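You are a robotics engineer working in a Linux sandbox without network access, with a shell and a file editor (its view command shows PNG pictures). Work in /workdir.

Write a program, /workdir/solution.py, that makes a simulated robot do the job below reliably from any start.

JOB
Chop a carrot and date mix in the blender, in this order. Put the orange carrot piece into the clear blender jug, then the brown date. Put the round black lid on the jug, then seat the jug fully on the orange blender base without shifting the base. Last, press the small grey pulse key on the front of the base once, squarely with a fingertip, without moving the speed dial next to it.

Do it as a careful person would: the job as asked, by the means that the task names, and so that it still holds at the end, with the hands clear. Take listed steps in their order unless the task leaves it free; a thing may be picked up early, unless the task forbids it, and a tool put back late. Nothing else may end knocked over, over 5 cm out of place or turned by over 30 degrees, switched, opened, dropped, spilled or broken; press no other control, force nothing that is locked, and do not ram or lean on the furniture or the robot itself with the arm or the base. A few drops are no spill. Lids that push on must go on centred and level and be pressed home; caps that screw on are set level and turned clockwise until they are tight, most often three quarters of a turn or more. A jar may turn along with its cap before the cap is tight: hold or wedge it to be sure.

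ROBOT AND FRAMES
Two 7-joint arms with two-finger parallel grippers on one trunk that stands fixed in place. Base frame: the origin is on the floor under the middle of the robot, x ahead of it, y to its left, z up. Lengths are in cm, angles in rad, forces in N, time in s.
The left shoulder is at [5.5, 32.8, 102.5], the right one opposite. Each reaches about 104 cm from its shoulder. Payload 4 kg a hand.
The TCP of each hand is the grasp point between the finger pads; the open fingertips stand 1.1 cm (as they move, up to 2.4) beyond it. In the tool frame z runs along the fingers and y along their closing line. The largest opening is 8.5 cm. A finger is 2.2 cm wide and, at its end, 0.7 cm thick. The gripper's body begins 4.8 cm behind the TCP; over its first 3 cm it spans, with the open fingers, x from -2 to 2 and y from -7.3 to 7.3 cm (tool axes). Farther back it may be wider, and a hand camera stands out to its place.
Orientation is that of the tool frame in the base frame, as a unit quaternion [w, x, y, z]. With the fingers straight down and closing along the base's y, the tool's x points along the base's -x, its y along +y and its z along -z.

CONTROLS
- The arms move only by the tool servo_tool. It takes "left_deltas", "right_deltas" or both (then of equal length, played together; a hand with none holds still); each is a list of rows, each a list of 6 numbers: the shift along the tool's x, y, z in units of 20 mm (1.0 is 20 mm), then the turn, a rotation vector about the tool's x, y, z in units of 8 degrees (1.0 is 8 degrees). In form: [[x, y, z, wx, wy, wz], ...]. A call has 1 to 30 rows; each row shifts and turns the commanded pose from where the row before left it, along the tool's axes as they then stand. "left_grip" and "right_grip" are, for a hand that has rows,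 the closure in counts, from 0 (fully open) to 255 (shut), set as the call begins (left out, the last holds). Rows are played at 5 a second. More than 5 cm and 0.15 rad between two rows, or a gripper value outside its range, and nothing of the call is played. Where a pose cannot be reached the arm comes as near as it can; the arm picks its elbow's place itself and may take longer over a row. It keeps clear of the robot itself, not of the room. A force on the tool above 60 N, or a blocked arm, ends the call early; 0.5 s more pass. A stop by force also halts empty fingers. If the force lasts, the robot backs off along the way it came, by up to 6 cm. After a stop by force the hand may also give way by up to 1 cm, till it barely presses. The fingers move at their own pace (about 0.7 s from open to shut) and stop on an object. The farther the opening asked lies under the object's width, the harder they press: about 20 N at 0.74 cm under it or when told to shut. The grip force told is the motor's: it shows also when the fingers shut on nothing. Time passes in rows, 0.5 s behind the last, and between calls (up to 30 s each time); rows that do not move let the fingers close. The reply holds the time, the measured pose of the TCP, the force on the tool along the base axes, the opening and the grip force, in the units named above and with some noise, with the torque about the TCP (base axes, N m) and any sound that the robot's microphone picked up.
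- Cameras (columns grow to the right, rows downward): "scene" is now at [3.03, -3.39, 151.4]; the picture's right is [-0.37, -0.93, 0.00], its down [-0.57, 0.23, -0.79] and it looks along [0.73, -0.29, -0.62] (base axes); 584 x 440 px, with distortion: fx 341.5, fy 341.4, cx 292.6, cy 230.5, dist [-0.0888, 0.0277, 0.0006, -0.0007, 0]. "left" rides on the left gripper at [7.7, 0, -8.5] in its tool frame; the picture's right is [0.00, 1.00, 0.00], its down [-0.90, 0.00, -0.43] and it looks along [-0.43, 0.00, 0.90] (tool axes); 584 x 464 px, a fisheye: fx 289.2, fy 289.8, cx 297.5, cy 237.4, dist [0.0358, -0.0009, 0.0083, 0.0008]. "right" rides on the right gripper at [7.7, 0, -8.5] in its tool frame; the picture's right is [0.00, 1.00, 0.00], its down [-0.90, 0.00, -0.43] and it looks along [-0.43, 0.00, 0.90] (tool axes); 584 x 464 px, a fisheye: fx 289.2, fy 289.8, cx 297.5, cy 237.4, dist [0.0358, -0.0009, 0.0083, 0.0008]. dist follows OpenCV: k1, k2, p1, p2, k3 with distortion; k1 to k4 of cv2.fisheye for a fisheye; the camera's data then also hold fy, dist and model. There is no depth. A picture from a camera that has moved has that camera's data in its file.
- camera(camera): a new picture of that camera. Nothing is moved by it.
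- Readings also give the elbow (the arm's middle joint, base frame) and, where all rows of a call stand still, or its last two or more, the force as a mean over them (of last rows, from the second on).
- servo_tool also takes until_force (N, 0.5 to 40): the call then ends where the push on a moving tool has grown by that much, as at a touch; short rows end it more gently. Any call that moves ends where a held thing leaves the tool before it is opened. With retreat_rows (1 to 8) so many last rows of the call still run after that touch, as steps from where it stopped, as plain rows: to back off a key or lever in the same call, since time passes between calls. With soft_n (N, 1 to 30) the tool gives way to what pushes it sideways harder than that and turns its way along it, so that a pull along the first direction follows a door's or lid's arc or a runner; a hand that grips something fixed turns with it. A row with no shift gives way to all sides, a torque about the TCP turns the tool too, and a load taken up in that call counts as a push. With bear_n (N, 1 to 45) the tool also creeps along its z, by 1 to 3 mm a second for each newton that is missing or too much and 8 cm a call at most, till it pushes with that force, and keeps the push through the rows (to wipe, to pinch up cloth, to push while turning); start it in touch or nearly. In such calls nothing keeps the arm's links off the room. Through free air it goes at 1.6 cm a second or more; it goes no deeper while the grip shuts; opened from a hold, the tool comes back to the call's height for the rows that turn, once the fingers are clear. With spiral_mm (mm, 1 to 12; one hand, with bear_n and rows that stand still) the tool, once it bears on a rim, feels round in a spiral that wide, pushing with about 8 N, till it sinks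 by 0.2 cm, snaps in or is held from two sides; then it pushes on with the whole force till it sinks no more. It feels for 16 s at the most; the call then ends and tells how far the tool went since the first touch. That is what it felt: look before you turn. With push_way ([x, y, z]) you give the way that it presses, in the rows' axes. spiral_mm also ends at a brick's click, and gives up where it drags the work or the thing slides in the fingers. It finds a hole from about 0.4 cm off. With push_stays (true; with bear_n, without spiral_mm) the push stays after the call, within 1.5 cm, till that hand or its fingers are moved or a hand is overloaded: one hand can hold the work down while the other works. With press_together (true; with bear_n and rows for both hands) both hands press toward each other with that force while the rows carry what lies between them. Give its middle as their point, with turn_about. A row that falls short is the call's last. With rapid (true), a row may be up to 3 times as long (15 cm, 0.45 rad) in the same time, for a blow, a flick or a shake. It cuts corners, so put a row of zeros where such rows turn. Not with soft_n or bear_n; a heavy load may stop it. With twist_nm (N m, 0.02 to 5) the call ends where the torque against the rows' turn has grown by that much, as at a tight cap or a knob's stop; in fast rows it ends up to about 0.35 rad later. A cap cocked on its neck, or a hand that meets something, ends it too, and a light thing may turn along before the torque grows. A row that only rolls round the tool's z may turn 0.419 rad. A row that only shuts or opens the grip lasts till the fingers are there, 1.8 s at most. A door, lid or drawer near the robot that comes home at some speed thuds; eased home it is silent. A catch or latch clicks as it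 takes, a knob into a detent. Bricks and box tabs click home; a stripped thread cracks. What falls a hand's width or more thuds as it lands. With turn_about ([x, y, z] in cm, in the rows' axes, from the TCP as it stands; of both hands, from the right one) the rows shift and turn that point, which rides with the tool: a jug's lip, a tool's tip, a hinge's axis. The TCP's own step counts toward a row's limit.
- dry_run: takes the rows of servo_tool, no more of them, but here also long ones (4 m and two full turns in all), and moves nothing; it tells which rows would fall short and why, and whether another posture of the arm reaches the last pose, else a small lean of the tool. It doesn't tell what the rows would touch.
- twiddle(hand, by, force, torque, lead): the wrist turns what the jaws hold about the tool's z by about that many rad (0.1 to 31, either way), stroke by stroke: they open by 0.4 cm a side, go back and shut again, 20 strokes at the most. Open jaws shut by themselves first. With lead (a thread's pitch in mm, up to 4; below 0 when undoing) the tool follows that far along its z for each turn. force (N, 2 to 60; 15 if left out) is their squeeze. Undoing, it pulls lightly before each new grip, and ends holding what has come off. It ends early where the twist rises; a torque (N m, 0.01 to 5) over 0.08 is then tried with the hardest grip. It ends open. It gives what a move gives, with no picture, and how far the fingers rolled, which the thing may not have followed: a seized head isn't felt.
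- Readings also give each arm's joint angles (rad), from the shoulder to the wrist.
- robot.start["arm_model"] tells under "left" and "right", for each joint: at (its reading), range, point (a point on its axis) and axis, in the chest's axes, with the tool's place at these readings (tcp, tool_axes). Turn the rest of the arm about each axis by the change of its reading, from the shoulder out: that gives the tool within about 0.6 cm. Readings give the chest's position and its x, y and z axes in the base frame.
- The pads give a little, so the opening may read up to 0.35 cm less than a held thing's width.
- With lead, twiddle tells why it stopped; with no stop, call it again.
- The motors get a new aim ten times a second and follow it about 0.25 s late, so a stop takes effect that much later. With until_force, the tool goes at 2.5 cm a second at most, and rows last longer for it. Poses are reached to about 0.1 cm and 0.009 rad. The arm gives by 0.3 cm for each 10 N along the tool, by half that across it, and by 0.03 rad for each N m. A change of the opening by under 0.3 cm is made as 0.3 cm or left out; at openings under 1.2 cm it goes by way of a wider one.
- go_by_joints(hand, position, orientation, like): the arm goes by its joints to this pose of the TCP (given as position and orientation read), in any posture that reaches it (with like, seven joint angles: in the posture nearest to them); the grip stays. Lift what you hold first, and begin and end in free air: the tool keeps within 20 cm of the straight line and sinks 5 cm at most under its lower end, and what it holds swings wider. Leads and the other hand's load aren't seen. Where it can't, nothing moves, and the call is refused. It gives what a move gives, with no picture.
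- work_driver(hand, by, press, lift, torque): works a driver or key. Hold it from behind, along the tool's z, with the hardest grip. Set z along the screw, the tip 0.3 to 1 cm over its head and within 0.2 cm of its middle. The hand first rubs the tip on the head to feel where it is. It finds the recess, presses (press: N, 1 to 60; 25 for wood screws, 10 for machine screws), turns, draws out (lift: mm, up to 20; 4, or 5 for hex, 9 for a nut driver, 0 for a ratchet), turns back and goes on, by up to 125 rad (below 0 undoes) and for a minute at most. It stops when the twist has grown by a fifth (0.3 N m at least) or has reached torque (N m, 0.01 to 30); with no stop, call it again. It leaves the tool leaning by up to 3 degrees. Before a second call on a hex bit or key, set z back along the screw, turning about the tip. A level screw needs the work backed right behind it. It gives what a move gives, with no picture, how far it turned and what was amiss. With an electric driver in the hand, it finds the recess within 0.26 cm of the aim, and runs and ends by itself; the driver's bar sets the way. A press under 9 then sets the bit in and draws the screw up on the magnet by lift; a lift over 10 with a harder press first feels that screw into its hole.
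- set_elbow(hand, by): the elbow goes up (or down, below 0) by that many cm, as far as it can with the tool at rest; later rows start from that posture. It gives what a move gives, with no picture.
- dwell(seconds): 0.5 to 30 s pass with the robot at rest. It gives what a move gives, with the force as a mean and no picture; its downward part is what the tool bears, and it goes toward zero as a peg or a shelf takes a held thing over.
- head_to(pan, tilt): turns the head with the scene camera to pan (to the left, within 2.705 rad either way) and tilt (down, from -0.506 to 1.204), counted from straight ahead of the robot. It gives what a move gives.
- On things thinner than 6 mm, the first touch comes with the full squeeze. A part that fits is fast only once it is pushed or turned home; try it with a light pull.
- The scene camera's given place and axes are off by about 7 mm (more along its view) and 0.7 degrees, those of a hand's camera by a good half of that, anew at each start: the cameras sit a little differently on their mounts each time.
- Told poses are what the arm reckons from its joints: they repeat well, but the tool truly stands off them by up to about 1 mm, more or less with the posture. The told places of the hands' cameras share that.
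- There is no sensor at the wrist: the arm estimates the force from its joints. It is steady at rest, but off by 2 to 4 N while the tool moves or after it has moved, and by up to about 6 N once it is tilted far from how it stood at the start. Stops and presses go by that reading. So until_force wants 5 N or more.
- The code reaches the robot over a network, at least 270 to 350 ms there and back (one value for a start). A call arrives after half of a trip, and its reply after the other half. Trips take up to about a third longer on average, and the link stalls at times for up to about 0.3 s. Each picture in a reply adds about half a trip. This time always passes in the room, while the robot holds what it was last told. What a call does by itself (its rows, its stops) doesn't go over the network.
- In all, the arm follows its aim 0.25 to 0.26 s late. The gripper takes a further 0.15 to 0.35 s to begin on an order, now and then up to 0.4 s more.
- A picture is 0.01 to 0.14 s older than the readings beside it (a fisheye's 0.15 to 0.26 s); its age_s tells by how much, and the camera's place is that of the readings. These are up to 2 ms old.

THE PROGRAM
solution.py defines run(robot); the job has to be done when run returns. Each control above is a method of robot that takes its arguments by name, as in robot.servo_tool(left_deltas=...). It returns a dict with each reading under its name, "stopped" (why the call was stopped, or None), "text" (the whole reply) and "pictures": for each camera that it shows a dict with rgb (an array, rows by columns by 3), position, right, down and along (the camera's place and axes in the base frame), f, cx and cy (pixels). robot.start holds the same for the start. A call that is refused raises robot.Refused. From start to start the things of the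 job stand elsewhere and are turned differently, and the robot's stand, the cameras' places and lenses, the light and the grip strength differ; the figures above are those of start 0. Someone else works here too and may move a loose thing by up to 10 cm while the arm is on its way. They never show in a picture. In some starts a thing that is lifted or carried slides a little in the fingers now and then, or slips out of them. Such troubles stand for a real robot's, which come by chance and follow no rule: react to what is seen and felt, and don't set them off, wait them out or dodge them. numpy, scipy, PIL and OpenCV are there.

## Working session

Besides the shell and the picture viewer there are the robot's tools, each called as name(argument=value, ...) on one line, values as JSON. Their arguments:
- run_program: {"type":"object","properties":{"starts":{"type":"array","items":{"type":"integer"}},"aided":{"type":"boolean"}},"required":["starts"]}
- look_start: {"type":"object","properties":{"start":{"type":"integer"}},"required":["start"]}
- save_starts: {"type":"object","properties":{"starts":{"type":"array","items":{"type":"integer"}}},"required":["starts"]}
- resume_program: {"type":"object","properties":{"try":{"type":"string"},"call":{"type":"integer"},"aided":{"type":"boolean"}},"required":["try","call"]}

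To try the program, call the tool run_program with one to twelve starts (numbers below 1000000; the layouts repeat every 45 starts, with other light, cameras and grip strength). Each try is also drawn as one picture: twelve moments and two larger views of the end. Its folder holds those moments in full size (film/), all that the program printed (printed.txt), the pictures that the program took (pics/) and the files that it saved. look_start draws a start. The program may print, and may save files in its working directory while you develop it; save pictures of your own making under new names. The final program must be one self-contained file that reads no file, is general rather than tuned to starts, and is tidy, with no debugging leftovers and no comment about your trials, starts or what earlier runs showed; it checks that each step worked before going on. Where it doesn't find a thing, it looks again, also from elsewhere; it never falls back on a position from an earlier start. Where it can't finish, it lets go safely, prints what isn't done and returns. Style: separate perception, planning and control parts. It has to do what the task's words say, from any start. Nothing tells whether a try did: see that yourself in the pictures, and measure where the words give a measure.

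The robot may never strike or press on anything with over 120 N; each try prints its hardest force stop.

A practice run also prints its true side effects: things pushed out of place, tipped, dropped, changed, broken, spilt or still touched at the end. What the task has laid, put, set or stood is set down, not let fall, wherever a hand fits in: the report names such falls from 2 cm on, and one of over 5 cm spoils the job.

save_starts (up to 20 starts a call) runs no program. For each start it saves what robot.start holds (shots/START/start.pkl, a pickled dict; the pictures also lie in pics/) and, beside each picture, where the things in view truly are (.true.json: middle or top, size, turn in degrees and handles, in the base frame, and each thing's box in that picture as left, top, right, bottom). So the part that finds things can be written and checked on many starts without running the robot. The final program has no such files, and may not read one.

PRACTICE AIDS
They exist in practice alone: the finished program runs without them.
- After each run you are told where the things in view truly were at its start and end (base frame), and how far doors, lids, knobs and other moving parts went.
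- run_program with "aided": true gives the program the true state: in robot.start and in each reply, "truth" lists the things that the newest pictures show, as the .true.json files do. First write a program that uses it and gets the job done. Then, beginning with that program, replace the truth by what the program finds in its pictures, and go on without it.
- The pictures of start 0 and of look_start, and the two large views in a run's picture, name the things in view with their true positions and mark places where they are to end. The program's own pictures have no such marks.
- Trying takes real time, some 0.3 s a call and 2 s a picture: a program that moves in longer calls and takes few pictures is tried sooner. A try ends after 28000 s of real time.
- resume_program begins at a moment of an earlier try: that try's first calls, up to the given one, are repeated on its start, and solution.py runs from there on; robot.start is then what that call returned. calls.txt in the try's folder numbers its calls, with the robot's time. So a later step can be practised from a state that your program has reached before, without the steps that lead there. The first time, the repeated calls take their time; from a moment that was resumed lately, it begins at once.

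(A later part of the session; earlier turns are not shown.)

```bash
cd /workdir && cat src/b1_view.py src/b2_shapes.py
```

```text
# ======================================================================================
# Perception: pictures and the matching of outlines
# ======================================================================================

GREY, ORANGE = 0, 1


def sample(image, pixels):
    """Values of an image at fractional pixels."""
    flat = pixels.reshape(-1, 2).astype(np.float32)
    grid = np.resize(flat, (len(flat) // 1000 + 1, 1000, 2))
    values = cv2.remap(image, grid, None, cv2.INTER_LINEAR)
    return values.reshape((-1,) + image.shape[2:])[:len(flat)].reshape(pixels.shape[:-1] + image.shape[2:])


def told_camera(picture):
    axes = np.column_stack([picture["right"], picture["down"], picture["along"]])
    return Pose(np.array(picture["position"], float), turn(turn_vector(axes)))


class View:
    """A picture with its lens and its camera's place; parts hidden by the given balls are left out."""

    def __init__(self, picture, camera, white=np.ones(3), blockers=()):
        self.camera = camera
        self.eye = camera.p
        self.focal = np.array([picture["f"], picture.get("fy", picture["f"])])
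        self.middle = np.array([picture["cx"], picture["cy"]])
        self.dist = np.array(picture.get("dist", np.zeros(5)), float)
        self.fisheye = picture.get("model") == "fisheye"
        self.rgb = (picture["rgb"] / white).astype(np.float32)
        red, green, blue = cv2.split(self.rgb)
        self.channels = np.dstack([(red + green + blue) / 3, (red - blue) / 2])
        self.blockers = list(blockers)
        self.free = self.free_pixels()

    def without(self, blockers):
        view = copy(self)
        view.blockers = self.blockers + list(blockers)
        view.free = view.free_pixels()
        return view

    def project(self, points):
        local = self.camera.local(points)
        x, y, z = local[..., 0], local[..., 1], local[..., 2]
        radius, k = np.hypot(x, y) + 1e-9, self.dist
        if self.fisheye:
            t = np.arctan2(radius, z)
            s = t * t
            flat = local[..., :2] * (t * (1 + s * (k[0] + s * (k[1] + s * (k[2] + s * k[3])))) / radius)[..., None]
        else:
            z = np.maximum(z, 0.5 * radius)
            x, y, s = x / z, y / z, (radius / z) ** 2
            scale = 1 + s * (k[0] + s * (k[1] + s * k[4]))
            flat = np.stack([x * scale + 2 * k[2] * x * y + k[3] * (s + 2 * x * x),
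                             y * scale + 2 * k[3] * x * y + k[2] * (s + 2 * y * y)], -1)
        return flat * self.focal + self.middle

    def rays(self, pixels):
        pixels = np.asarray(pixels, float)
        bent = ((pixels - self.middle) / self.focal).reshape(-1, 1, 2)
        undistort = cv2.fisheye.undistortPoints if self.fisheye else cv2.undistortPoints
        flat = undistort(bent, np.eye(3), self.dist).reshape(pixels.shape)
        return unit(np.concatenate([flat, np.ones(pixels.shape[:-1] + (1,))], -1)) @ self.camera.R.T

    def on_level(self, pixels, height):
        rays = self.rays(pixels)
        return self.eye + rays * (height - self.eye[2]) / np.minimum(rays[..., 2:], -0.02)

    def free_pixels(self):
        rows, columns = self.rgb.shape[:2]
        rays = self.rays(np.dstack(np.meshgrid(np.arange(1.5, columns, 4), np.arange(1.5, rows, 4))))
        free = rays @ self.camera.R[:, 2] > np.cos(62 * DEG)
        for *place, radius in self.blockers:
            centre = place - self.eye
            if norm(centre) > radius + 2:
                free &= rays @ centre < np.sqrt(centre @ centre - radius ** 2)
        free[[0, -1]] = free[:, [0, -1]] = False
        return cv2.resize(free.astype(np.float32), (columns, rows))

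    def sees(self, points):
        return sample(self.free, self.project(points)) > 0.5


@dataclass(eq=False)
class Edges:
    """Points on a thing's edges, with the edges' directions and their lighter sides (zero if not known)."""
    points: np.ndarray
    along: np.ndarray
    lighter: np.ndarray
    shown: np.ndarray = True
    channel: np.ndarray = GREY

    def __post_init__(self):
        shape = np.broadcast_shapes(self.points.shape[:-1], np.shape(self.shown))
        self.points, self.along, self.lighter = (np.broadcast_to(v, shape + (3,))
                                                 for v in (self.points, self.along, self.lighter))
        self.shown, self.channel = np.broadcast_to(self.shown, shape), np.broadcast_to(self.channel, shape)

    def __add__(self, other):
        axis = self.points.ndim - 2
        return Edges(*(np.concatenate(pair, axis) for pair in zip(vars(self).values(), vars(other).values())))

    def pictured(self, view, pose):
        """Pixels, normals toward the lighter side, and which of the points can be seen."""
        pixels = view.project(pose.at(self.points))
        normals = unit(view.project(pose.at(self.points + 0.02 * self.along)) - pixels)[..., ::-1] * [1, -1]
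        side = ((view.project(pose.at(self.points + 0.02 * self.lighter)) - pixels) * normals).sum(-1, keepdims=True)
        return pixels, np.where(side < 0, -normals, normals), self.shown & (sample(view.free, pixels) > 0.5)


@dataclass(eq=False)
class Match:
    """A fitted pose, the share of the outline's visible points that lie on edges, and their number.

    It is not whole if the thing's turn was not seen, and not sure if something else might look as much like it."""
    pose: Pose
    support: float
    seen: int
    whole: bool = True
    sure: bool = True


def outline_scores(views, outline, poses, blur):
    """How well the pictures' edges run along an outline, for poses that each hold a list of places."""
    total, count = 0.0, 0.0
    for view in views:
        smooth = cv2.GaussianBlur(view.channels, (0, 0), blur)
        slopes = np.stack([cv2.Sobel(smooth, -1, 1, 0), cv2.Sobel(smooth, -1, 0, 1)], -1) / 8
        slopes = slopes / np.hypot(norm(slopes), 2.0 / blur)[..., None]
        slopes = slopes.reshape(slopes.shape[:2] + (4,)).astype(np.float32)
        sums, counts = [], []
        for pose in poses:
            pose = Pose(pose.p.reshape(-1, 1, 3), pose.R)
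            edges = outline(pose.local(view.eye))
            pixels, normals, seen = edges.pictured(view, pose)
            both = sample(slopes, pixels)
            slope = np.where(edges.channel[..., None] == GREY, both[..., :2], both[..., 2:])
            across = (slope * normals).sum(-1)
            askew = np.abs(slope[..., 0] * normals[..., 1] - slope[..., 1] * normals[..., 0])
            agree = np.maximum(np.where(edges.lighter.any(-1), across, np.abs(across)) - askew, 0)
            sums.append((agree * seen).sum(-1))
            counts.append(0.7 * seen.sum(-1) + 0.3 * edges.shown.sum(-1))
        total, count = total + np.array(sums), count + np.array(counts)
    return total / np.maximum(count, 1)


def nearest_edges(view, edges, pose, reach):
    """For each point of an outline, the sharpest edge within reach pixels across it."""
    pixels, normals, seen = edges.pictured(view, pose)
    steps = np.arange(-reach - 2, reach + 2.1, 0.5)
    line = pixels[:, None] + steps[:, None] * normals[:, None]
    sideways = (normals[:, ::-1] * [1, -1])[:, None]
    both = np.mean([sample(view.channels, line + k * sideways) for k in (-2, -1, 0, 1, 2)], 0)
    profile = np.where(edges.channel[:, None] == GREY, both[..., 0], both[..., 1])
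    slope = 2 * ndimage.gaussian_filter1d(profile, 1.4, order=1, mode="nearest")
    slope = np.where(edges.lighter.any(-1)[:, None], slope, np.abs(slope))
    before, here, after, steps = slope[:, 3:-5], slope[:, 4:-4], slope[:, 5:-3], steps[4:-4]
    peaks = np.where((here >= before) & (here > after) & (here > 0.8), here, 0)
    best = np.arange(len(peaks)), np.argmax(np.sqrt(peaks) / (1 + (steps / reach) ** 2), 1)
    bend = np.maximum(2 * here[best] - before[best] - after[best], 1e-6)
    offset = steps[best[1]] + 0.25 * np.clip((after[best] - before[best]) / bend, -1, 1)
    return pixels + offset[:, None] * normals, normals, np.minimum(peaks[best] / 3, 1) * seen, seen


def fit_outline(views, outline, guess, spread, reaches=(6, 4, 3, 2, 2), pivot=np.zeros(3)):
    """Move a pose till its outline lies on the pictures' edges; spread is the doubt in its shifts and turns."""
    spread = np.array(spread, float)
    loose = spread > 0

    def moved(x):
        change = np.zeros(6)
        change[loose] = x * spread[loose]
        return guess @ Pose(pivot + change[:3], turn(change[3:])) @ Pose(-pivot)

    def misses(pose):
        return np.concatenate([((view.project(pose.at(edges.points)) - pixels) * normals).sum(-1)
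                               for view, edges, (pixels, normals, _, _) in zip(views, outlines, found)])

    x = np.zeros(loose.sum())
    for reach in reaches:
        outlines = [outline(moved(x).local(view.eye)) for view in views]
        found = [nearest_edges(view, edges, moved(x), reach) for view, edges in zip(views, outlines)]
        weights, seen = (np.concatenate([hits[k] for hits in found]) for k in (2, 3))
        miss = misses(moved(x))
        slopes = np.column_stack([(misses(moved(x + 0.01 * axis)) - miss) / 0.01 for axis in np.eye(len(x))])
        step = np.zeros(len(x))
        for scale in np.geomspace(reach / 2, max(reach / 6, 0.4), 8):
            trust = weights / (1 + ((miss + slopes @ step) / scale) ** 2) ** 2 / max(scale, 0.7) ** 2
            step = -np.linalg.solve(slopes.T * trust @ slopes + np.eye(len(x)), slopes.T * trust @ miss + x)
        x = x + step
    pixels_per_cm = np.concatenate([view.focal[0] / norm(moved(x).at(edges.points) - view.eye)
                                    for view, edges in zip(views, outlines)])
    on_edge = (np.abs(misses(moved(x))) < np.maximum(1, 0.1 * pixels_per_cm)) * weights
    return Match(moved(x), on_edge.sum() / max(seen.sum(), 1), seen.sum())


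def straight_edges(lines, spacing, **more):
    """Edges along lines, each given by its two ends and its lighter side."""
    rows = [(start + t * (end - start), unit(end - start), lighter) for start, end, lighter in np.array(lines, float)
            for t in np.linspace(0, 1, int(norm(end - start) / spacing) + 2)]
    return Edges(*np.array(rows).transpose(1, 0, 2), **more)


def mirrored(lines):
    return np.concatenate([lines, np.multiply(lines, [1, -1, 1])])


def best_apart(scores, places, distance, count):
    """The numbers of the best scores whose places lie at least that distance apart."""
    scores, chosen = scores.copy(), []
    while len(chosen) < count and scores.max() > 0:
        chosen.append(np.argmax(scores))
        scores[norm(places - places[chosen[-1]]) < distance] = 0
    return chosen


# ======================================================================================
# Perception: the shapes of the things
# ======================================================================================

OPEN_GRIPPER = straight_edges(mirrored([
    [(-1.10, 4.26, 0.44), (-1.10, 4.26, -2.37), (0, -1, 0)], [(0.58, 4.26, 1.05), (-0.86, 4.26, 1.03), (0, -1, 1)],
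    [(1.08, 4.45, 0.67), (1.08, 4.84, 0.71), (0, 0, 1)], [(1.21, 7.29, -4.80), (1.21, 7.02, -6.90), (0, 1, 0)],
    [(0.83, 3.15, -4.67), (0.83, 2.33, -5.63), (0, -1, 1)], [(1.71, 3.82, -5.77), (1.70, 2.88, -6.86), (0, 1, -1)],
    [(1.03, 0.76, -4.92), (1.03, 1.51, -4.91), (0, 0, 1)], [(1.04, 0.14, -5.09), (1.04, 0.63, -4.95), (0, 0, 1)],
    [(0.82, 1.76, -5.11), (0.83, 2.17, -5.38), (0, 1, 1)], [(0.70, 5.59, -0.17), (0.71, 5.59, -1.87), (0, 1, 0)]]), 0.2)

# Each thing's frame has its origin in the middle of its underside. Round parts are given by radius and heights.
# The jug's x points to its handle; the base's x points from its front to its back.
LID_DISC = (7.93, 1.2, 2.45)
KNOB_RADIUS = 2.85
JUG_FOOT = (5.17, 0.0, 2.25)
JUG_FLOOR_RADIUS, JUG_SHADOW_RADIUS = 4.9, 6.5
JUG_WALL = ((4.97, 2.0), (7.47, 25.0))
JUG_HANDLE = ((7.6, 22.5), (9.2, 22.5), (10.3, 21.85), (10.6, 20.6), (10.6, 11.0), (9.8, 9.8), (6.8, 9.05))
HANDLE_RADIUS = 0.75
JUG_WEIGHT, JUG_MIDDLE = 7.3, (0.8, 0.0, 12.0)
BASE_RING = (5.97, 6.34, 16.6, 18.1)
BASE_FOOT = (9.64, 9.73, 4.93)
# Each side of the control panel: where it meets the body (x, distance out) and its front edge (x, distance out).
PANEL_TOP = ((-8.45, 14.48), (-9.2, 14.55))
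PANEL_BOTTOM = ((-9.4, -7.15), (-9.61, -7.2))
PANEL_SIDE = ((-9.19, 6.03), (-9.62, 5.85))
KEY_FACE = (-10.85, -4.0, 11.5)
KEY_RADIUS = 0.77
CARROT_HALF = np.array([2.75, 1.5, 1.45])
DATE_HALF = np.array([1.75, 0.8, 0.75])
PIECES = {"carrot": CARROT_HALF, "date": DATE_HALF}
LID_ON_JUG = Pose(UP * 23.8)
JUG_ON_BASE = Pose(UP * BASE_RING[2])

ROUND = heading(np.arange(48) * np.pi / 24)


def circle_edges(radius, height, lighter, **more):
    return Edges(ROUND * radius + UP * np.asarray(height)[..., None], np.cross(UP, ROUND), lighter, **more)


def facing(eye, radius):
    """How far the eye stands outside each point of an upright round wall."""
    return (eye * ROUND).sum(-1) - radius


def lid_outline(eye):
    radius, low, high = LID_DISC
    return circle_edges(radius, np.where((facing(eye, radius) > 0) == (eye[..., 2] > low), low, high), ROUND)


def overhead(eye):
    return norm(eye[..., :2]) < 0.4 * eye[..., 2]


def foot_outline(eye, lidded=False):
    """The jug's foot is darker than the counter; seen through the mouth, it is lighter than the shadow around it."""
    radius, low, high = JUG_FOOT
    through_mouth = overhead(eye) & (not lidded)
    return (circle_edges(radius, np.where(facing(eye, radius) > 0, low, high), ROUND, shown=~through_mouth)
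            + circle_edges(radius, high, UP, shown=facing(eye, radius) > 0.3 * eye[..., 2])
            + circle_edges(JUG_FLOOR_RADIUS, high, -ROUND, shown=through_mouth))


def shadow_outline(eye):
    return circle_edges(JUG_SHADOW_RADIUS, JUG_FOOT[2], ROUND, shown=overhead(eye))


def wall_outline(eye):
    (low_radius, low), (high_radius, high) = JUG_WALL
    share = np.tile(np.linspace(0.05, 0.9, 12), 2)[:, None]
    radius_at_eye = low_radius + (high_radius - low_radius) * (eye[..., 2] - low) / (high - low)
    cosine = radius_at_eye / np.maximum(norm(eye[..., :2]), 1e-6)
    out = heading(bearing(eye) + np.repeat([-1, 1], 12) * np.arccos(np.clip(cosine, -1, 1)))
    bottom, top = out * low_radius + UP * low, out * high_radius + UP * high
    return Edges(bottom + share * (top - bottom), unit(top - bottom), -out, cosine < 0.85)


def rim_outline(eye):
    radius, height = JUG_WALL[1]
    return circle_edges(radius, height, -ROUND, shown=facing(eye, radius) < 0)


def handle_outline(eye):
    corners = np.insert(JUG_HANDLE, 1, 0, axis=1)
    pieces = [(a + (k + 0.5) / count * (b - a), unit(b - a))
              for a, b, count in zip(corners, corners[1:], (2, 2, 2, 12, 2, 4)) for k in range(count)]
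    middle, along = np.array(pieces * 2).transpose(1, 0, 2)
    to_eye = eye - middle
    to_eye = to_eye - along * (to_eye * along).sum(-1, keepdims=True)
    out = np.cross(along, unit(to_eye)) * np.repeat([-1, 1], len(pieces))[:, None]
    return Edges(middle + HANDLE_RADIUS * out, along, -out, norm(to_eye) > 0.3 * norm(eye - middle))


def base_outline(eye):
    inner, outer, floor, top = BASE_RING
    front, side, height = BASE_FOOT
    toward = (unit(eye * [1, 1, 0]) * ROUND).sum(-1)
    floor_shows = 2 * inner * np.abs(toward) * (eye[..., 2] - top) > 2.5 * norm(eye[..., :2])
    edges = (circle_edges(outer, floor, ROUND, shown=(facing(eye, outer) > 3) & (eye[..., 2] > top))
             + circle_edges(inner, np.where(facing(eye, inner) > 0, top, floor), -ROUND, shown=floor_shows)
             + straight_edges([[(-front, -5.5, height), (-front, 5.5, height), UP]], 0.8, shown=eye[..., 0] < -14))
    for sign in (-1, 1):
        edges += straight_edges([[(-5.5, sign * side, height), (5.5, sign * side, height), UP]], 1.0,
                                shown=sign * eye[..., 1] > side + 5)
    left = np.array([0, 1.0, 0])
    for out, ends, rims in ((UP, (-4.8 * left, 4.8 * left), PANEL_TOP), (-UP, (-4.8 * left, 4.8 * left), PANEL_BOTTOM),
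                            (left, (7.8 * UP, 13.2 * UP), PANEL_SIDE), (-left, (7.8 * UP, 13.2 * UP), PANEL_SIDE)):
        for (x, distance), side_shows in zip(rims, (True, False)):
            edges += straight_edges([[end + distance * out + [x, 0, 0] for end in ends] + [out]], 0.6,
                                    shown=((eye @ out > rims[0][1]) == side_shows) & (eye[..., 0] < -14))
    return Edges(edges.points, edges.along, edges.lighter, edges.shown, ORANGE)


def key_outline(eye):
    out = ROUND[::2, ::-1]
    return Edges(KEY_FACE + KEY_RADIUS * out, np.cross(out, [1, 0, 0]), -out, eye[..., 0] < KEY_FACE[0])


def top_outline(eye):
    """The lid as it sits on the jug."""
    lid = lid_outline(LID_ON_JUG.local(eye))
    return Edges(LID_ON_JUG.at(lid.points), lid.along, lid.lighter)


def below_lid(outline, eye):
    """An outline of the jug without what its lid hides."""
    edges, level = outline(eye), LID_ON_JUG.p[2] + LID_DISC[1]
    sight = eye - edges.points
    crossing = edges.points + sight * ((level - edges.points[..., 2]) / np.maximum(sight[..., 2], 0.1))[..., None]
    return replace(edges, shown=edges.shown & ((eye[..., 2] < level) | (norm(crossing[..., :2]) > LID_DISC[0])))


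def joined(*outlines):
    return lambda eye: sum((outline(eye) for outline in outlines[1:]), outlines[0](eye))
```

```bash
cd /workdir && cat src/b3_find.py src/b4_kitchen.py
```

```text
# ======================================================================================
# Perception: finding the things
# ======================================================================================

def find_mount_error(views, mount):
    """How a hand camera truly sits against its told place, from the open fingers in its pictures."""
    fingers = Edges(OPEN_GRIPPER.points - mount.p, OPEN_GRIPPER.along, OPEN_GRIPPER.lighter)
    steps = np.arange(-1, 1.01, 0.14)
    places = mount.p + np.stack(np.meshgrid(steps, steps, 1.5 * steps), -1).reshape(-1, 3)
    scores = outline_scores(views, lambda eye: fingers, [Pose(places)], 2.5)[0]
    matches = [fit_outline(views, lambda eye: fingers, Pose(places[i]), [0.3] * 3 + [0.005] * 3, (7, 5, 3, 2, 2))
               for i in best_apart(scores, places, 0.35, 4)]
    best = max(matches, key=lambda match: match.support)
    return Match(mount.inverse() @ Pose(mount.p) @ best.pose.inverse() @ mount, best.support, best.seen)


def white_of(picture):
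    """The colour in which a camera shows grey things."""
    pixels = picture["rgb"][::3, ::3].reshape(-1, 3).astype(float)
    pixels = pixels[pixels.mean(1) >= min(30, np.median(pixels.mean(1)))] + 1
    return np.median(pixels / pixels.mean(1, keepdims=True), 0)


def is_orange(rgb):
    red, green, blue = np.moveaxis(rgb, -1, 0)
    return (red > 1.75 * blue) & (red > 1.28 * green) & (green > 1.18 * blue) & (red > 45)


@dataclass(eq=False)
class Patch:
    """A level square to search, kept to the inside of a box if one is given, and how far things may lean on it."""
    centre: np.ndarray
    radius: float
    bounds: object = None
    lean: float = 0.0

    def grid(self, step):
        steps = np.arange(-self.radius, self.radius + step / 2, step)
        return self.centre + np.dstack([*np.meshgrid(steps, steps), np.zeros((len(steps), len(steps)))])

    def holds(self, points):
        return np.ones(points.shape[:-1], bool) if self.bounds is None else self.bounds.distance(points) <= 0

    def places(self, step):
        points = self.grid(step).reshape(-1, 3)
        return points[self.holds(points)]


def likely_poses(view, outline, patch, yaws, count, step=0.8, height=0.0):
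    """The upright poses on a patch at which the outline of a thing of that height matches a picture best."""
    places = patch.places(step)
    sights = unit(places[:, None] + np.outer([0, 0.5, 1], height * UP) - view.eye)
    places = places[(sights @ view.camera.R[:, 2]).max(1) > np.cos(60 * DEG)]
    if not len(places):
        return []
    blur = np.clip(0.45 * step * view.focal[0] / np.median(norm(places + height / 2 * UP - view.eye)), 1.2, 5)
    scores = outline_scores([view], outline, [Pose.upright(places, yaw) for yaw in yaws], blur)
    return [Pose.upright(places[i], yaws[np.argmax(scores[:, i])])
            for i in best_apart(scores.max(0), places, 2.0, count)]


def best_match(matches, support, seen):
    return max((match for match in matches if match.support >= support and match.seen >= seen),
               key=lambda match: match.support, default=None)


def find_base(view, level, last=None):
    """The blender's base: where it last stood, or else among the large orange areas of a picture."""
    if last is not None:
        match = refit_base(view, last)
        if best_match([match], 0.55, 70) or best_match([match], 0.7, 40):
            return match
    orange = (is_orange(cv2.GaussianBlur(view.rgb, (0, 0), 1.0)) & (view.free > 0.5)).astype(np.uint8)
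    orange = cv2.morphologyEx(orange, cv2.MORPH_CLOSE, np.ones((15, 15)))
    _, _, stats, middles = cv2.connectedComponentsWithStats(orange)
    matches = []
    for i in 1 + np.argsort(-stats[1:, 4])[:2]:
        spot = view.on_level(middles[i], level + 11)
        if stats[i, 4] * (norm(spot - view.eye) / view.focal[0]) ** 2 < 35:
            continue
        away = bearing(spot - view.eye)
        patch = Patch(spot + 4 * heading(away) - 11 * UP, 11)
        for guess in likely_poses(view, base_outline, patch, away + np.arange(-70, 71, 14) * DEG, 3, 1.0, 18):
            matches.append(refit_base(view, guess))
    return best_match(matches, 0.5, 70)


def refit_base(view, guess):
    return fit_outline([view], joined(base_outline, key_outline), guess, (1.5, 1.5, 0.5, 0, 0, 0.15), (8, 5, 3, 2, 2))


def find_jug(view, patch, lidded, last=None):
    """The standing jug; where its handle is not seen it keeps its last turn."""
    body, handle = joined(foot_outline, wall_outline, rim_outline), handle_outline
    coarse, yaws = joined(body, shadow_outline), [last.yaw if last else 0.0]
    if lidded:
        sides = joined(partial(foot_outline, lidded=True), wall_outline)
        body = coarse = joined(partial(below_lid, sides), top_outline)
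        handle = partial(below_lid, handle_outline)
    guesses = [guess for rough in likely_poses(view, coarse, patch, yaws, 3, height=25)
               for guess in likely_poses(view, body, Patch(rough.p, 2.25), yaws, 1, 0.25, 25)]
    guesses += [last] if last else []
    matches = [fit_outline([view], body, guess, (1, 1, 0.3, patch.lean, patch.lean, 0), (8, 5, 3, 2, 2))
               for guess in guesses]
    plain = best_match(matches, 0.4, 50) or best_match(matches, 0.7, 35)
    match = plain or (last and best_match(matches[-1:], 0.3, 50))
    if match is None:
        return None
    turns = [match.pose @ Pose.upright(np.zeros(3), angle) for angle in np.arange(0, 360, 3) * DEG]
    blur = np.clip(0.25 * view.focal[0] / norm(match.pose.p + 16 * UP - view.eye), 1.2, 5)
    guess = turns[np.argmax(outline_scores([view], handle, turns, blur))]
    support = 0.45 if last and guess.gap_to(last, 10) < 3 else 0.65
    turned = best_match([fit_outline([view], handle, guess, (0.2, 0.2, 0.2, 0, 0, 0.06))], support, 24)
    if turned is None:
        sure = overhead(view.eye - match.pose.p) or (match.support > 0.62 and match.seen > 75)
        return plain and replace(match, whole=False, sure=sure)
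    return fit_outline([view], joined(body, handle), turned.pose, (0.5, 0.5, 0.2, patch.lean, patch.lean, 0.06))


def find_hooked_jug(view, guess):
    """The jug with the fingers in its handle; its foot strays mostly along them or downward."""
    outline = joined(wall_outline, top_outline, handle_outline, foot_outline)
    matches = [fit_outline([view], outline, guess.shifted(guess.R @ [0, along, -down]),
                           (0.2, 0.5, 0.4, 0.02, 0.02, 0.03), (20, 12, 8, 5, 3, 3), 16 * UP)
               for along, down in ((0, 0), (0, 0.7), (-0.6, 0), (0.6, 0))]
    match = best_match(matches, 0.42, 30)
    return match and replace(match, pose=Pose(guess.at(guess.local(match.pose.p) * [0.5, 1, 1]), guess.R))


def find_lid(view, patch):
    """The lid, lying with its knob up."""
    matches = [fit_outline([view], lid_outline, guess, (1, 1, 0.15 + 10 * patch.lean, patch.lean, patch.lean, 0),
                           (10, 6, 4, 3, 2, 2)) for guess in likely_poses(view, lid_outline, patch, [0.0], 3)]
    return best_match([match for match in matches if is_black_disc(view, match.pose)], 0.5, 20)


def find_held_lid(view, guess):
    """The lid in the fingers, where it may have slid or sagged."""
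    matches = [fit_outline([view], lid_outline, guess.shifted(guess.R @ [along, 0, -down]),
                           (0.6, 0.15, 0.5, 0.01, 0.06, 0), (14, 8, 4, 3, 2))
               for along in (0, -1, 1) for down in (0, 1)]
    return best_match(matches, 0.5, 14)


def find_lid_on_jug(view, jug):
    return find_lid(view, Patch(jug.at(LID_ON_JUG.p), 4, lean=0.06))


def find_jug_on_base(view, jug, base):
    """The poses of the base and of the jug on it, whose foot is hidden in the ring."""
    outline = joined(partial(below_lid, joined(wall_outline, handle_outline)), top_outline)
    jug = best_match([fit_outline([view], outline, jug.turned(UP * swing, jug.p).shifted(UP * lift),
                                  (1, 1, 0.7, 0.05, 0.05, 0.1), (10, 6, 4, 3, 2, 2))
                      for swing in (0, -0.12, 0.12) for lift in (0, 1.5)], 0.5, 60)
    base = best_match([refit_base(view, base)], 0.35, 60)
    return jug and base and (base.pose, jug.pose)


def is_black_disc(view, lid):
    shades = []
    for radii in ((2, 4, 5.5, 7), (9.5, 11)):
        points = lid.at(np.vstack([ROUND * radius + 2 * UP for radius in radii]))
        shades.append(sample(view.channels, view.project(points))[view.sees(points), GREY])
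    return min(map(len, shades)) > 20 and np.percentile(shades[0], 80) < 0.72 * np.median(shades[1])


def top_view(view, patch, height, step):
    """A patch as seen from above at some height: its points, their colours and which of them are seen."""
    points = patch.grid(step) + UP * height
    return points, sample(cv2.GaussianBlur(view.rgb, (0, 0), 0.8), view.project(points)), view.sees(points)


def spot_pose(view, points, height):
    """The pose of a thing that covers these points of a top view at its middle's height, smeared along the sight."""
    middle = points.mean(0)
    slant = (middle - view.eye)[:2] / (view.eye - middle)[2]
    _, axes = np.linalg.eigh(np.cov(points[:, :2].T) - np.outer(slant, slant) * height ** 2 / 3)
    return Pose.upright(middle - height * UP, bearing(axes[:, 1]))


def find_carrot(view, patch, step=0.15):
    """The carrot piece: an orange spot of its size that is wholly in view."""
    length, radius, height = CARROT_HALF
    points, colours, seen = top_view(view, patch, height, step)
    labels, _ = ndimage.label(ndimage.binary_opening(is_orange(colours), iterations=3))
    matches = []
    for number, box in enumerate(ndimage.find_objects(labels), 1):
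        inside = labels[box] == number
        pose = spot_pose(view, points[box][inside], height)
        share = inside.sum() * step ** 2 / (4 * length * radius) * unit(view.eye - pose.at(height * UP))[2]
        if patch.holds(pose.p) and seen[box][inside].mean() > 0.8:
            matches.append(Match(pose, min(share, 1 / share), inside.sum()))
    return best_match(matches, 0.4, 1)


def fit_oval(tone, seed, slant, blur, step):
    """The date's outline near a seed in a top view: how well the tone drops across it, its middle, turn and points."""
    middles = seed + np.array(list(product(np.arange(-1.2, 1.3, 0.2), repeat=2))) / step
    fits = []
    for yaw, radius in product(np.arange(0, 180, 10) * DEG, (0.7, 1.0)):
        axes = turn(UP * yaw)[:2, :2] * [DATE_HALF[0], radius]
        shape = np.linalg.cholesky(axes @ axes.T + np.outer(slant, slant) / 2)
        rim, out = ROUND[::2, :2] @ shape.T / step, blur / step * unit(ROUND[::2, :2] @ np.linalg.inv(shape))
        drops = np.tanh(2 * (sample(tone, middles[:, None] + rim - out) - sample(tone, middles[:, None] + rim + out)))
        fits.append((drops.mean(1).max(), middles[np.argmax(drops.mean(1))], yaw, rim))
    return max(fits, key=lambda fit: fit[0])


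def find_date(view, patch, step=0.2):
    """The date: an oval that is browner than all around it, and darker or sharper than the stone's veins."""
    points, colours, seen = top_view(view, patch, DATE_HALF[2], step)
    red, green, blue = cv2.split(cv2.GaussianBlur(colours, (0, 0), 0.17 / step) + 1)
    shade, redness = green + blue, 2 * red / (green + blue)
    layers = np.dstack([np.log(redness ** 3 / shade), -np.log(shade), redness])
    shifts = np.round(ROUND[::3, :2] * 2.8 / step).astype(int)
    around = np.sort([np.roll(shade, shift, (0, 1)) for shift in shifts], 0)[2:6].mean(0)
    seeds = (1 - shade / around) * np.clip((redness - 1.06) / 0.1, 0, 1) * seen * patch.holds(points)
    matches = []
    for i in best_apart(seeds.ravel() - 0.2, points.reshape(-1, 3), 2.5, 10):
        sight = points.reshape(-1, 3)[i] - view.eye
        seed, blur = np.unravel_index(i, seeds.shape)[::-1], max(0.3, norm(sight) / 200)
        sharpness, middle, yaw, rim = fit_oval(layers[..., 0].copy(), seed, sight[:2] / sight[2], blur, step)
        inside = np.median(sample(layers, middle + np.vstack([0.3 * rim, 0.65 * rim])), 0)
        contrast, darkness, _ = inside - np.median(sample(layers, middle + 3 / step * ROUND[:, :2]), 0)
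        outline = sample(points, middle + rim)
        credit = max(sharpness - 0.8, 0)
        dark = darkness + 2 * credit > 0.62 - norm(sight) / 400 or patch.centre[2] > COUNTER + 1
        if dark and contrast > 0.7 and 1.1 - credit / 4 < inside[2] < 1.55 and view.sees(outline).mean() > 0.85:
            pose = Pose.upright(outline.mean(0) - DATE_HALF[2] * UP, yaw)
            sure = credit > 0 and contrast > 1.1 and unit(-sight)[2] > 0.52
            matches.append(Match(pose, sharpness - blur / 2.5, len(rim), sure=sure))
    return best_match(matches, 0.58, 1)


def find_piece(name, view, patch):
    return (find_carrot if name == "carrot" else find_date)(view, patch)


def find_in_jug(name, view, jug):
    floor = jug.at(JUG_FOOT[2] * UP)
    return find_piece(name, view, Patch(floor, 9, Column(floor - UP, JUG_FLOOR_RADIUS, 10)))


# ======================================================================================
# Perception: the cameras and what is known of the room
# ======================================================================================

COUNTER = 84.9


class Eyes:
    """Makes views of pictures. Pictures that show a hand's open fingers correct the place of its camera."""
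    FINGER_VIEWS = 4

    def __init__(self, pictures):
        self.whites = {camera: [] for camera in pictures}
        self.errors = {camera: Pose(np.zeros(3)) for camera in pictures}
        self.finger_views = {side: [] for side in SIDES}

    def view(self, camera, picture, arms, of_load=False):
        """A view without the parts that the arms hide; their loads hide things too, unless the view is of them."""
        self.whites[camera].append(white_of(picture))
        for arm in arms:
            if arm.side == camera and arm.load is None and abs(arm.opening - FULL_OPENING) < 0.1:
                self.calibrate(camera, picture, arm.pose)
        balls = [arm.chain.balls(arm.q, hand_balls(arm.opening) if of_load else arm.hand()) for arm in arms]
        blockers = np.vstack([np.column_stack([centres[0], radii]) for centres, radii in balls])
        return View(picture, told_camera(picture) @ self.errors[camera], np.median(self.whites[camera], 0), blockers)

    def calibrate(self, side, picture, tool):
        views = self.finger_views[side]
        if len(views) < self.FINGER_VIEWS:
            mount = views[0].camera if views else tool.inverse() @ told_camera(picture)
            views.append(View(picture, mount))
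            match = find_mount_error(views, mount)
            if match.support > 0.4:
                self.errors[side] = match.pose

    def align_head(self, sightings):
        """Turn the head's camera so that it sees things where the hands' cameras saw them at the same time."""
        turns = [np.cross(unit(view.camera.local(match.pose.p)), unit(view.camera.local(near.pose.p)))
                 for (name, view, match), (same, hand_view, near) in product(sightings, repeat=2)
                 if name == same and hand_view.fisheye and not view.fisheye and norm(match.pose.p - near.pose.p) < 6]
        if turns:
            self.errors["scene"] = Pose(np.zeros(3), turn(np.median(turns, 0)))


class Kitchen:
    """The things as last seen, and the zones to keep out of, laid out from where the blender's base is found."""

    def __init__(self):
        self.things, self.ranges = {}, {}
        self.loose = ["base", "jug", "lid", "carrot", "date"]
        self.lidded = self.handle_seen = False
        self.frame = self.worktop = self.drop = None
        self.zones = [Box(Pose(np.zeros(3)), (-200, -200, 0), (200, 200, COUNTER + 18), 2.0)]

    def lay_out(self, base):
        frame = self.frame = Pose.upright(np.r_[base.p[:2], COUNTER], base.yaw)
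        self.worktop = Box(frame, (-30, -15, -5), (15, 105, 50))
        self.drop = Drop(frame, (-300, -300, -90), (-28, 300, 200), 7.0)
        counter = [Box(frame, (-28, -60, -90), (30, 300, -0.5), 0.8), Box(frame, (-28, -60, -90), (30, 300, -4))]
        walls = [Box(frame, (20, -200, -90), (90, 300, 200)), Box(frame, (-300, -100, -90), (90, -47, 200))]
        cupboards = [Box(frame, (-15, 18, 68), (30, 300, 200)), Box(frame, (-300, -60, 68), (-55, -12, 200))]
        sink = [Box(frame, (-300, -60, -90), (-38, 13, 3), 2.5)]
        juicer = [Column(frame.at([2.7, y, 0]), radius, height)
                  for y, radius, height in ((29.3, 9.8, 25), (29.3, 4.8, 36), (41, 6.4, 24))]
        juicer += [Rod(*frame.at([[-5, 29.5, 19], [-9.5, 29.5, 15.5]]), 2.2)]
        vessels = [Column(frame.at([x, y, 0]), radius, height) for x, y, radius, height in (
            (-50.5, -17, 9.2, 35), (-50.5, -17, 4, 43), (-71.5, -6, 12.8, 39), (-71.5, -6, 5, 49),
            (-88.5, -0.6, 3.6, 33), (-7, -21, 8, 25), (-22.5, -39, 13, 25), (-10, 114, 17, 17))]
        cutlery = [Column(frame.at([0, 58, 0]), 7.4, 13), Column(frame.at([-0.5, 55.5, 13]), 10, 6)]
        self.zones = counter + walls + cupboards + sink + vessels + [Group(juicer, 3.5), Group(cutlery)]

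    def solids(self):
        """The things' names and shapes."""
        for name, pose in self.things.items():
            if name == "base":
                yield name, Box(pose, (-11, -9.8, 0), (9.8, 9.8, 15.5), 2.0)
                yield name, Column(pose.p, 6.5, BASE_RING[3], 2.0)
            elif name == "jug":
                yield name, Column(pose.p, 5.8, 9, 3.0)
                yield name, Column(pose.p + 9 * UP, 6.7, 9, 3.0, bore=5.9)
                yield name, Column(pose.p + 18 * UP, 7.5, 7, 3.0, bore=6.9)
                yield "handle", Rod(pose.at([10, 0, 10]), pose.at([10, 0, 22]), 1.5, 3.0)
            elif name in PIECES:
                length, radius, _ = PIECES[name]
                yield name, Rod(*pose.at([[radius - length, 0, radius], [length - radius, 0, radius]]), radius, 1.5)
            if name == "lid" or (name == "jug" and self.lidded):
                underside = pose.p if name == "lid" else pose.at(LID_ON_JUG.p)
                yield name, Column(underside, 8.0, 3.0, 2.0)
                yield name, Column(underside, 3.0, 5.2, 2.0)

    def obstacles(self, margins):
        """All obstacles; some things may be given other margins, and with a margin of 0 they are left out."""
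        solids = [replace(solid, margin=margins.get(name, solid.margin)) for name, solid in self.solids()]
        return BODY + self.zones + [solid for solid in solids if solid.margin > 0]

    def patch(self, name, anywhere):
        if anywhere or name not in self.things:
            return Patch(self.frame.at([-8, 45, 0]), 62, self.worktop)
        last = self.things[name].p
        return Patch(last, 14, lean=0.06) if last[2] > COUNTER + 5 else Patch(np.r_[last[:2], COUNTER], 14)

    def look_alikes(self, name):
        """Balls around the other orange and brown things, and around what shows through the jug and its handle."""
        balls = [("base", (0, 0, 10), 14), ("jug", (0, 0, 6), 6.5), ("jug", (9, 0, 13), 3.5), ("jug", (9, 0, 19), 3.5),
                 ("carrot", (0, 0, 1.5), 3.4), ("room", (-2, 59, 15), 8)]
        frames = dict(self.things, room=self.frame)
        return [np.r_[frames[other].at(place), radius] for other, place, radius in balls
                if other != name and other in frames]

    def find(self, name, view, anywhere):
        """Look for a thing in a view, near its last place or anywhere on the counter."""
        if name == "base":
            return find_base(view, COUNTER, self.things.get(name))
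        if self.frame is None:
            return None
        patch = self.patch(name, anywhere)
        if name == "jug":
            return find_jug(view, patch, self.lidded, self.things.get(name))
        if name == "lid":
            return find_lid(view, patch)
        return find_piece(name, view.without(self.look_alikes(name)), patch)

    def spot(self, name, view, anywhere=False, wanted=True):
        """Find a thing and note its pose; an earlier sighting from nearer by holds till the thing is seen to move.

        An unsure match at a new place only counts for a piece that is wanted, since a closer look will follow."""
        match = self.find(name, view, anywhere)
        if match is None:
            return None
        last = self.things.get(name)
        if name in PIECES and last is not None and match.pose.angle_to(last) > np.pi / 2:
            match.pose = match.pose.turned(np.pi * UP, match.pose.p)
        distance = norm(match.pose.p - view.eye)
        moved = last is None or match.pose.gap_to(last, 4) > 0.6 + (max(distance, self.ranges[name]) / 60) ** 2
        if moved and not (match.sure or (wanted and name in PIECES)):
            return None
        if name == "jug":
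            self.handle_seen = match.whole or (self.handle_seen and not moved)
        if moved or distance < 1.2 * self.ranges[name]:
            if name == "base" and (last is None or (not moved and norm((last.p - self.frame.p)[:2]) < 0.1)):
                self.lay_out(match.pose)
            self.things[name], self.ranges[name] = match.pose, distance
        return match

    def take_away(self, name):
        self.loose.remove(name)
        return self.things.pop(name)

    def expect(self, name, pose):
        """Note that a thing is out of the hand, and where it should now be."""
        if name not in self.loose:
            self.loose.append(name)
        self.things[name], self.ranges[name] = Pose.upright(pose.p, 0.0 if name == "lid" else pose.yaw), 80.0

    def expect_below(self, name, place):
        """Note that a thing has come down from a place: to the counter's level, unless the jug has caught its lid."""
        if name == "lid" and norm((place - self.things["jug"].p)[:2]) < JUG_WALL[1][0]:
            self.expect(name, self.things["jug"] @ LID_ON_JUG)
        else:
            self.expect(name, Pose(np.r_[place[:2], COUNTER]))
```

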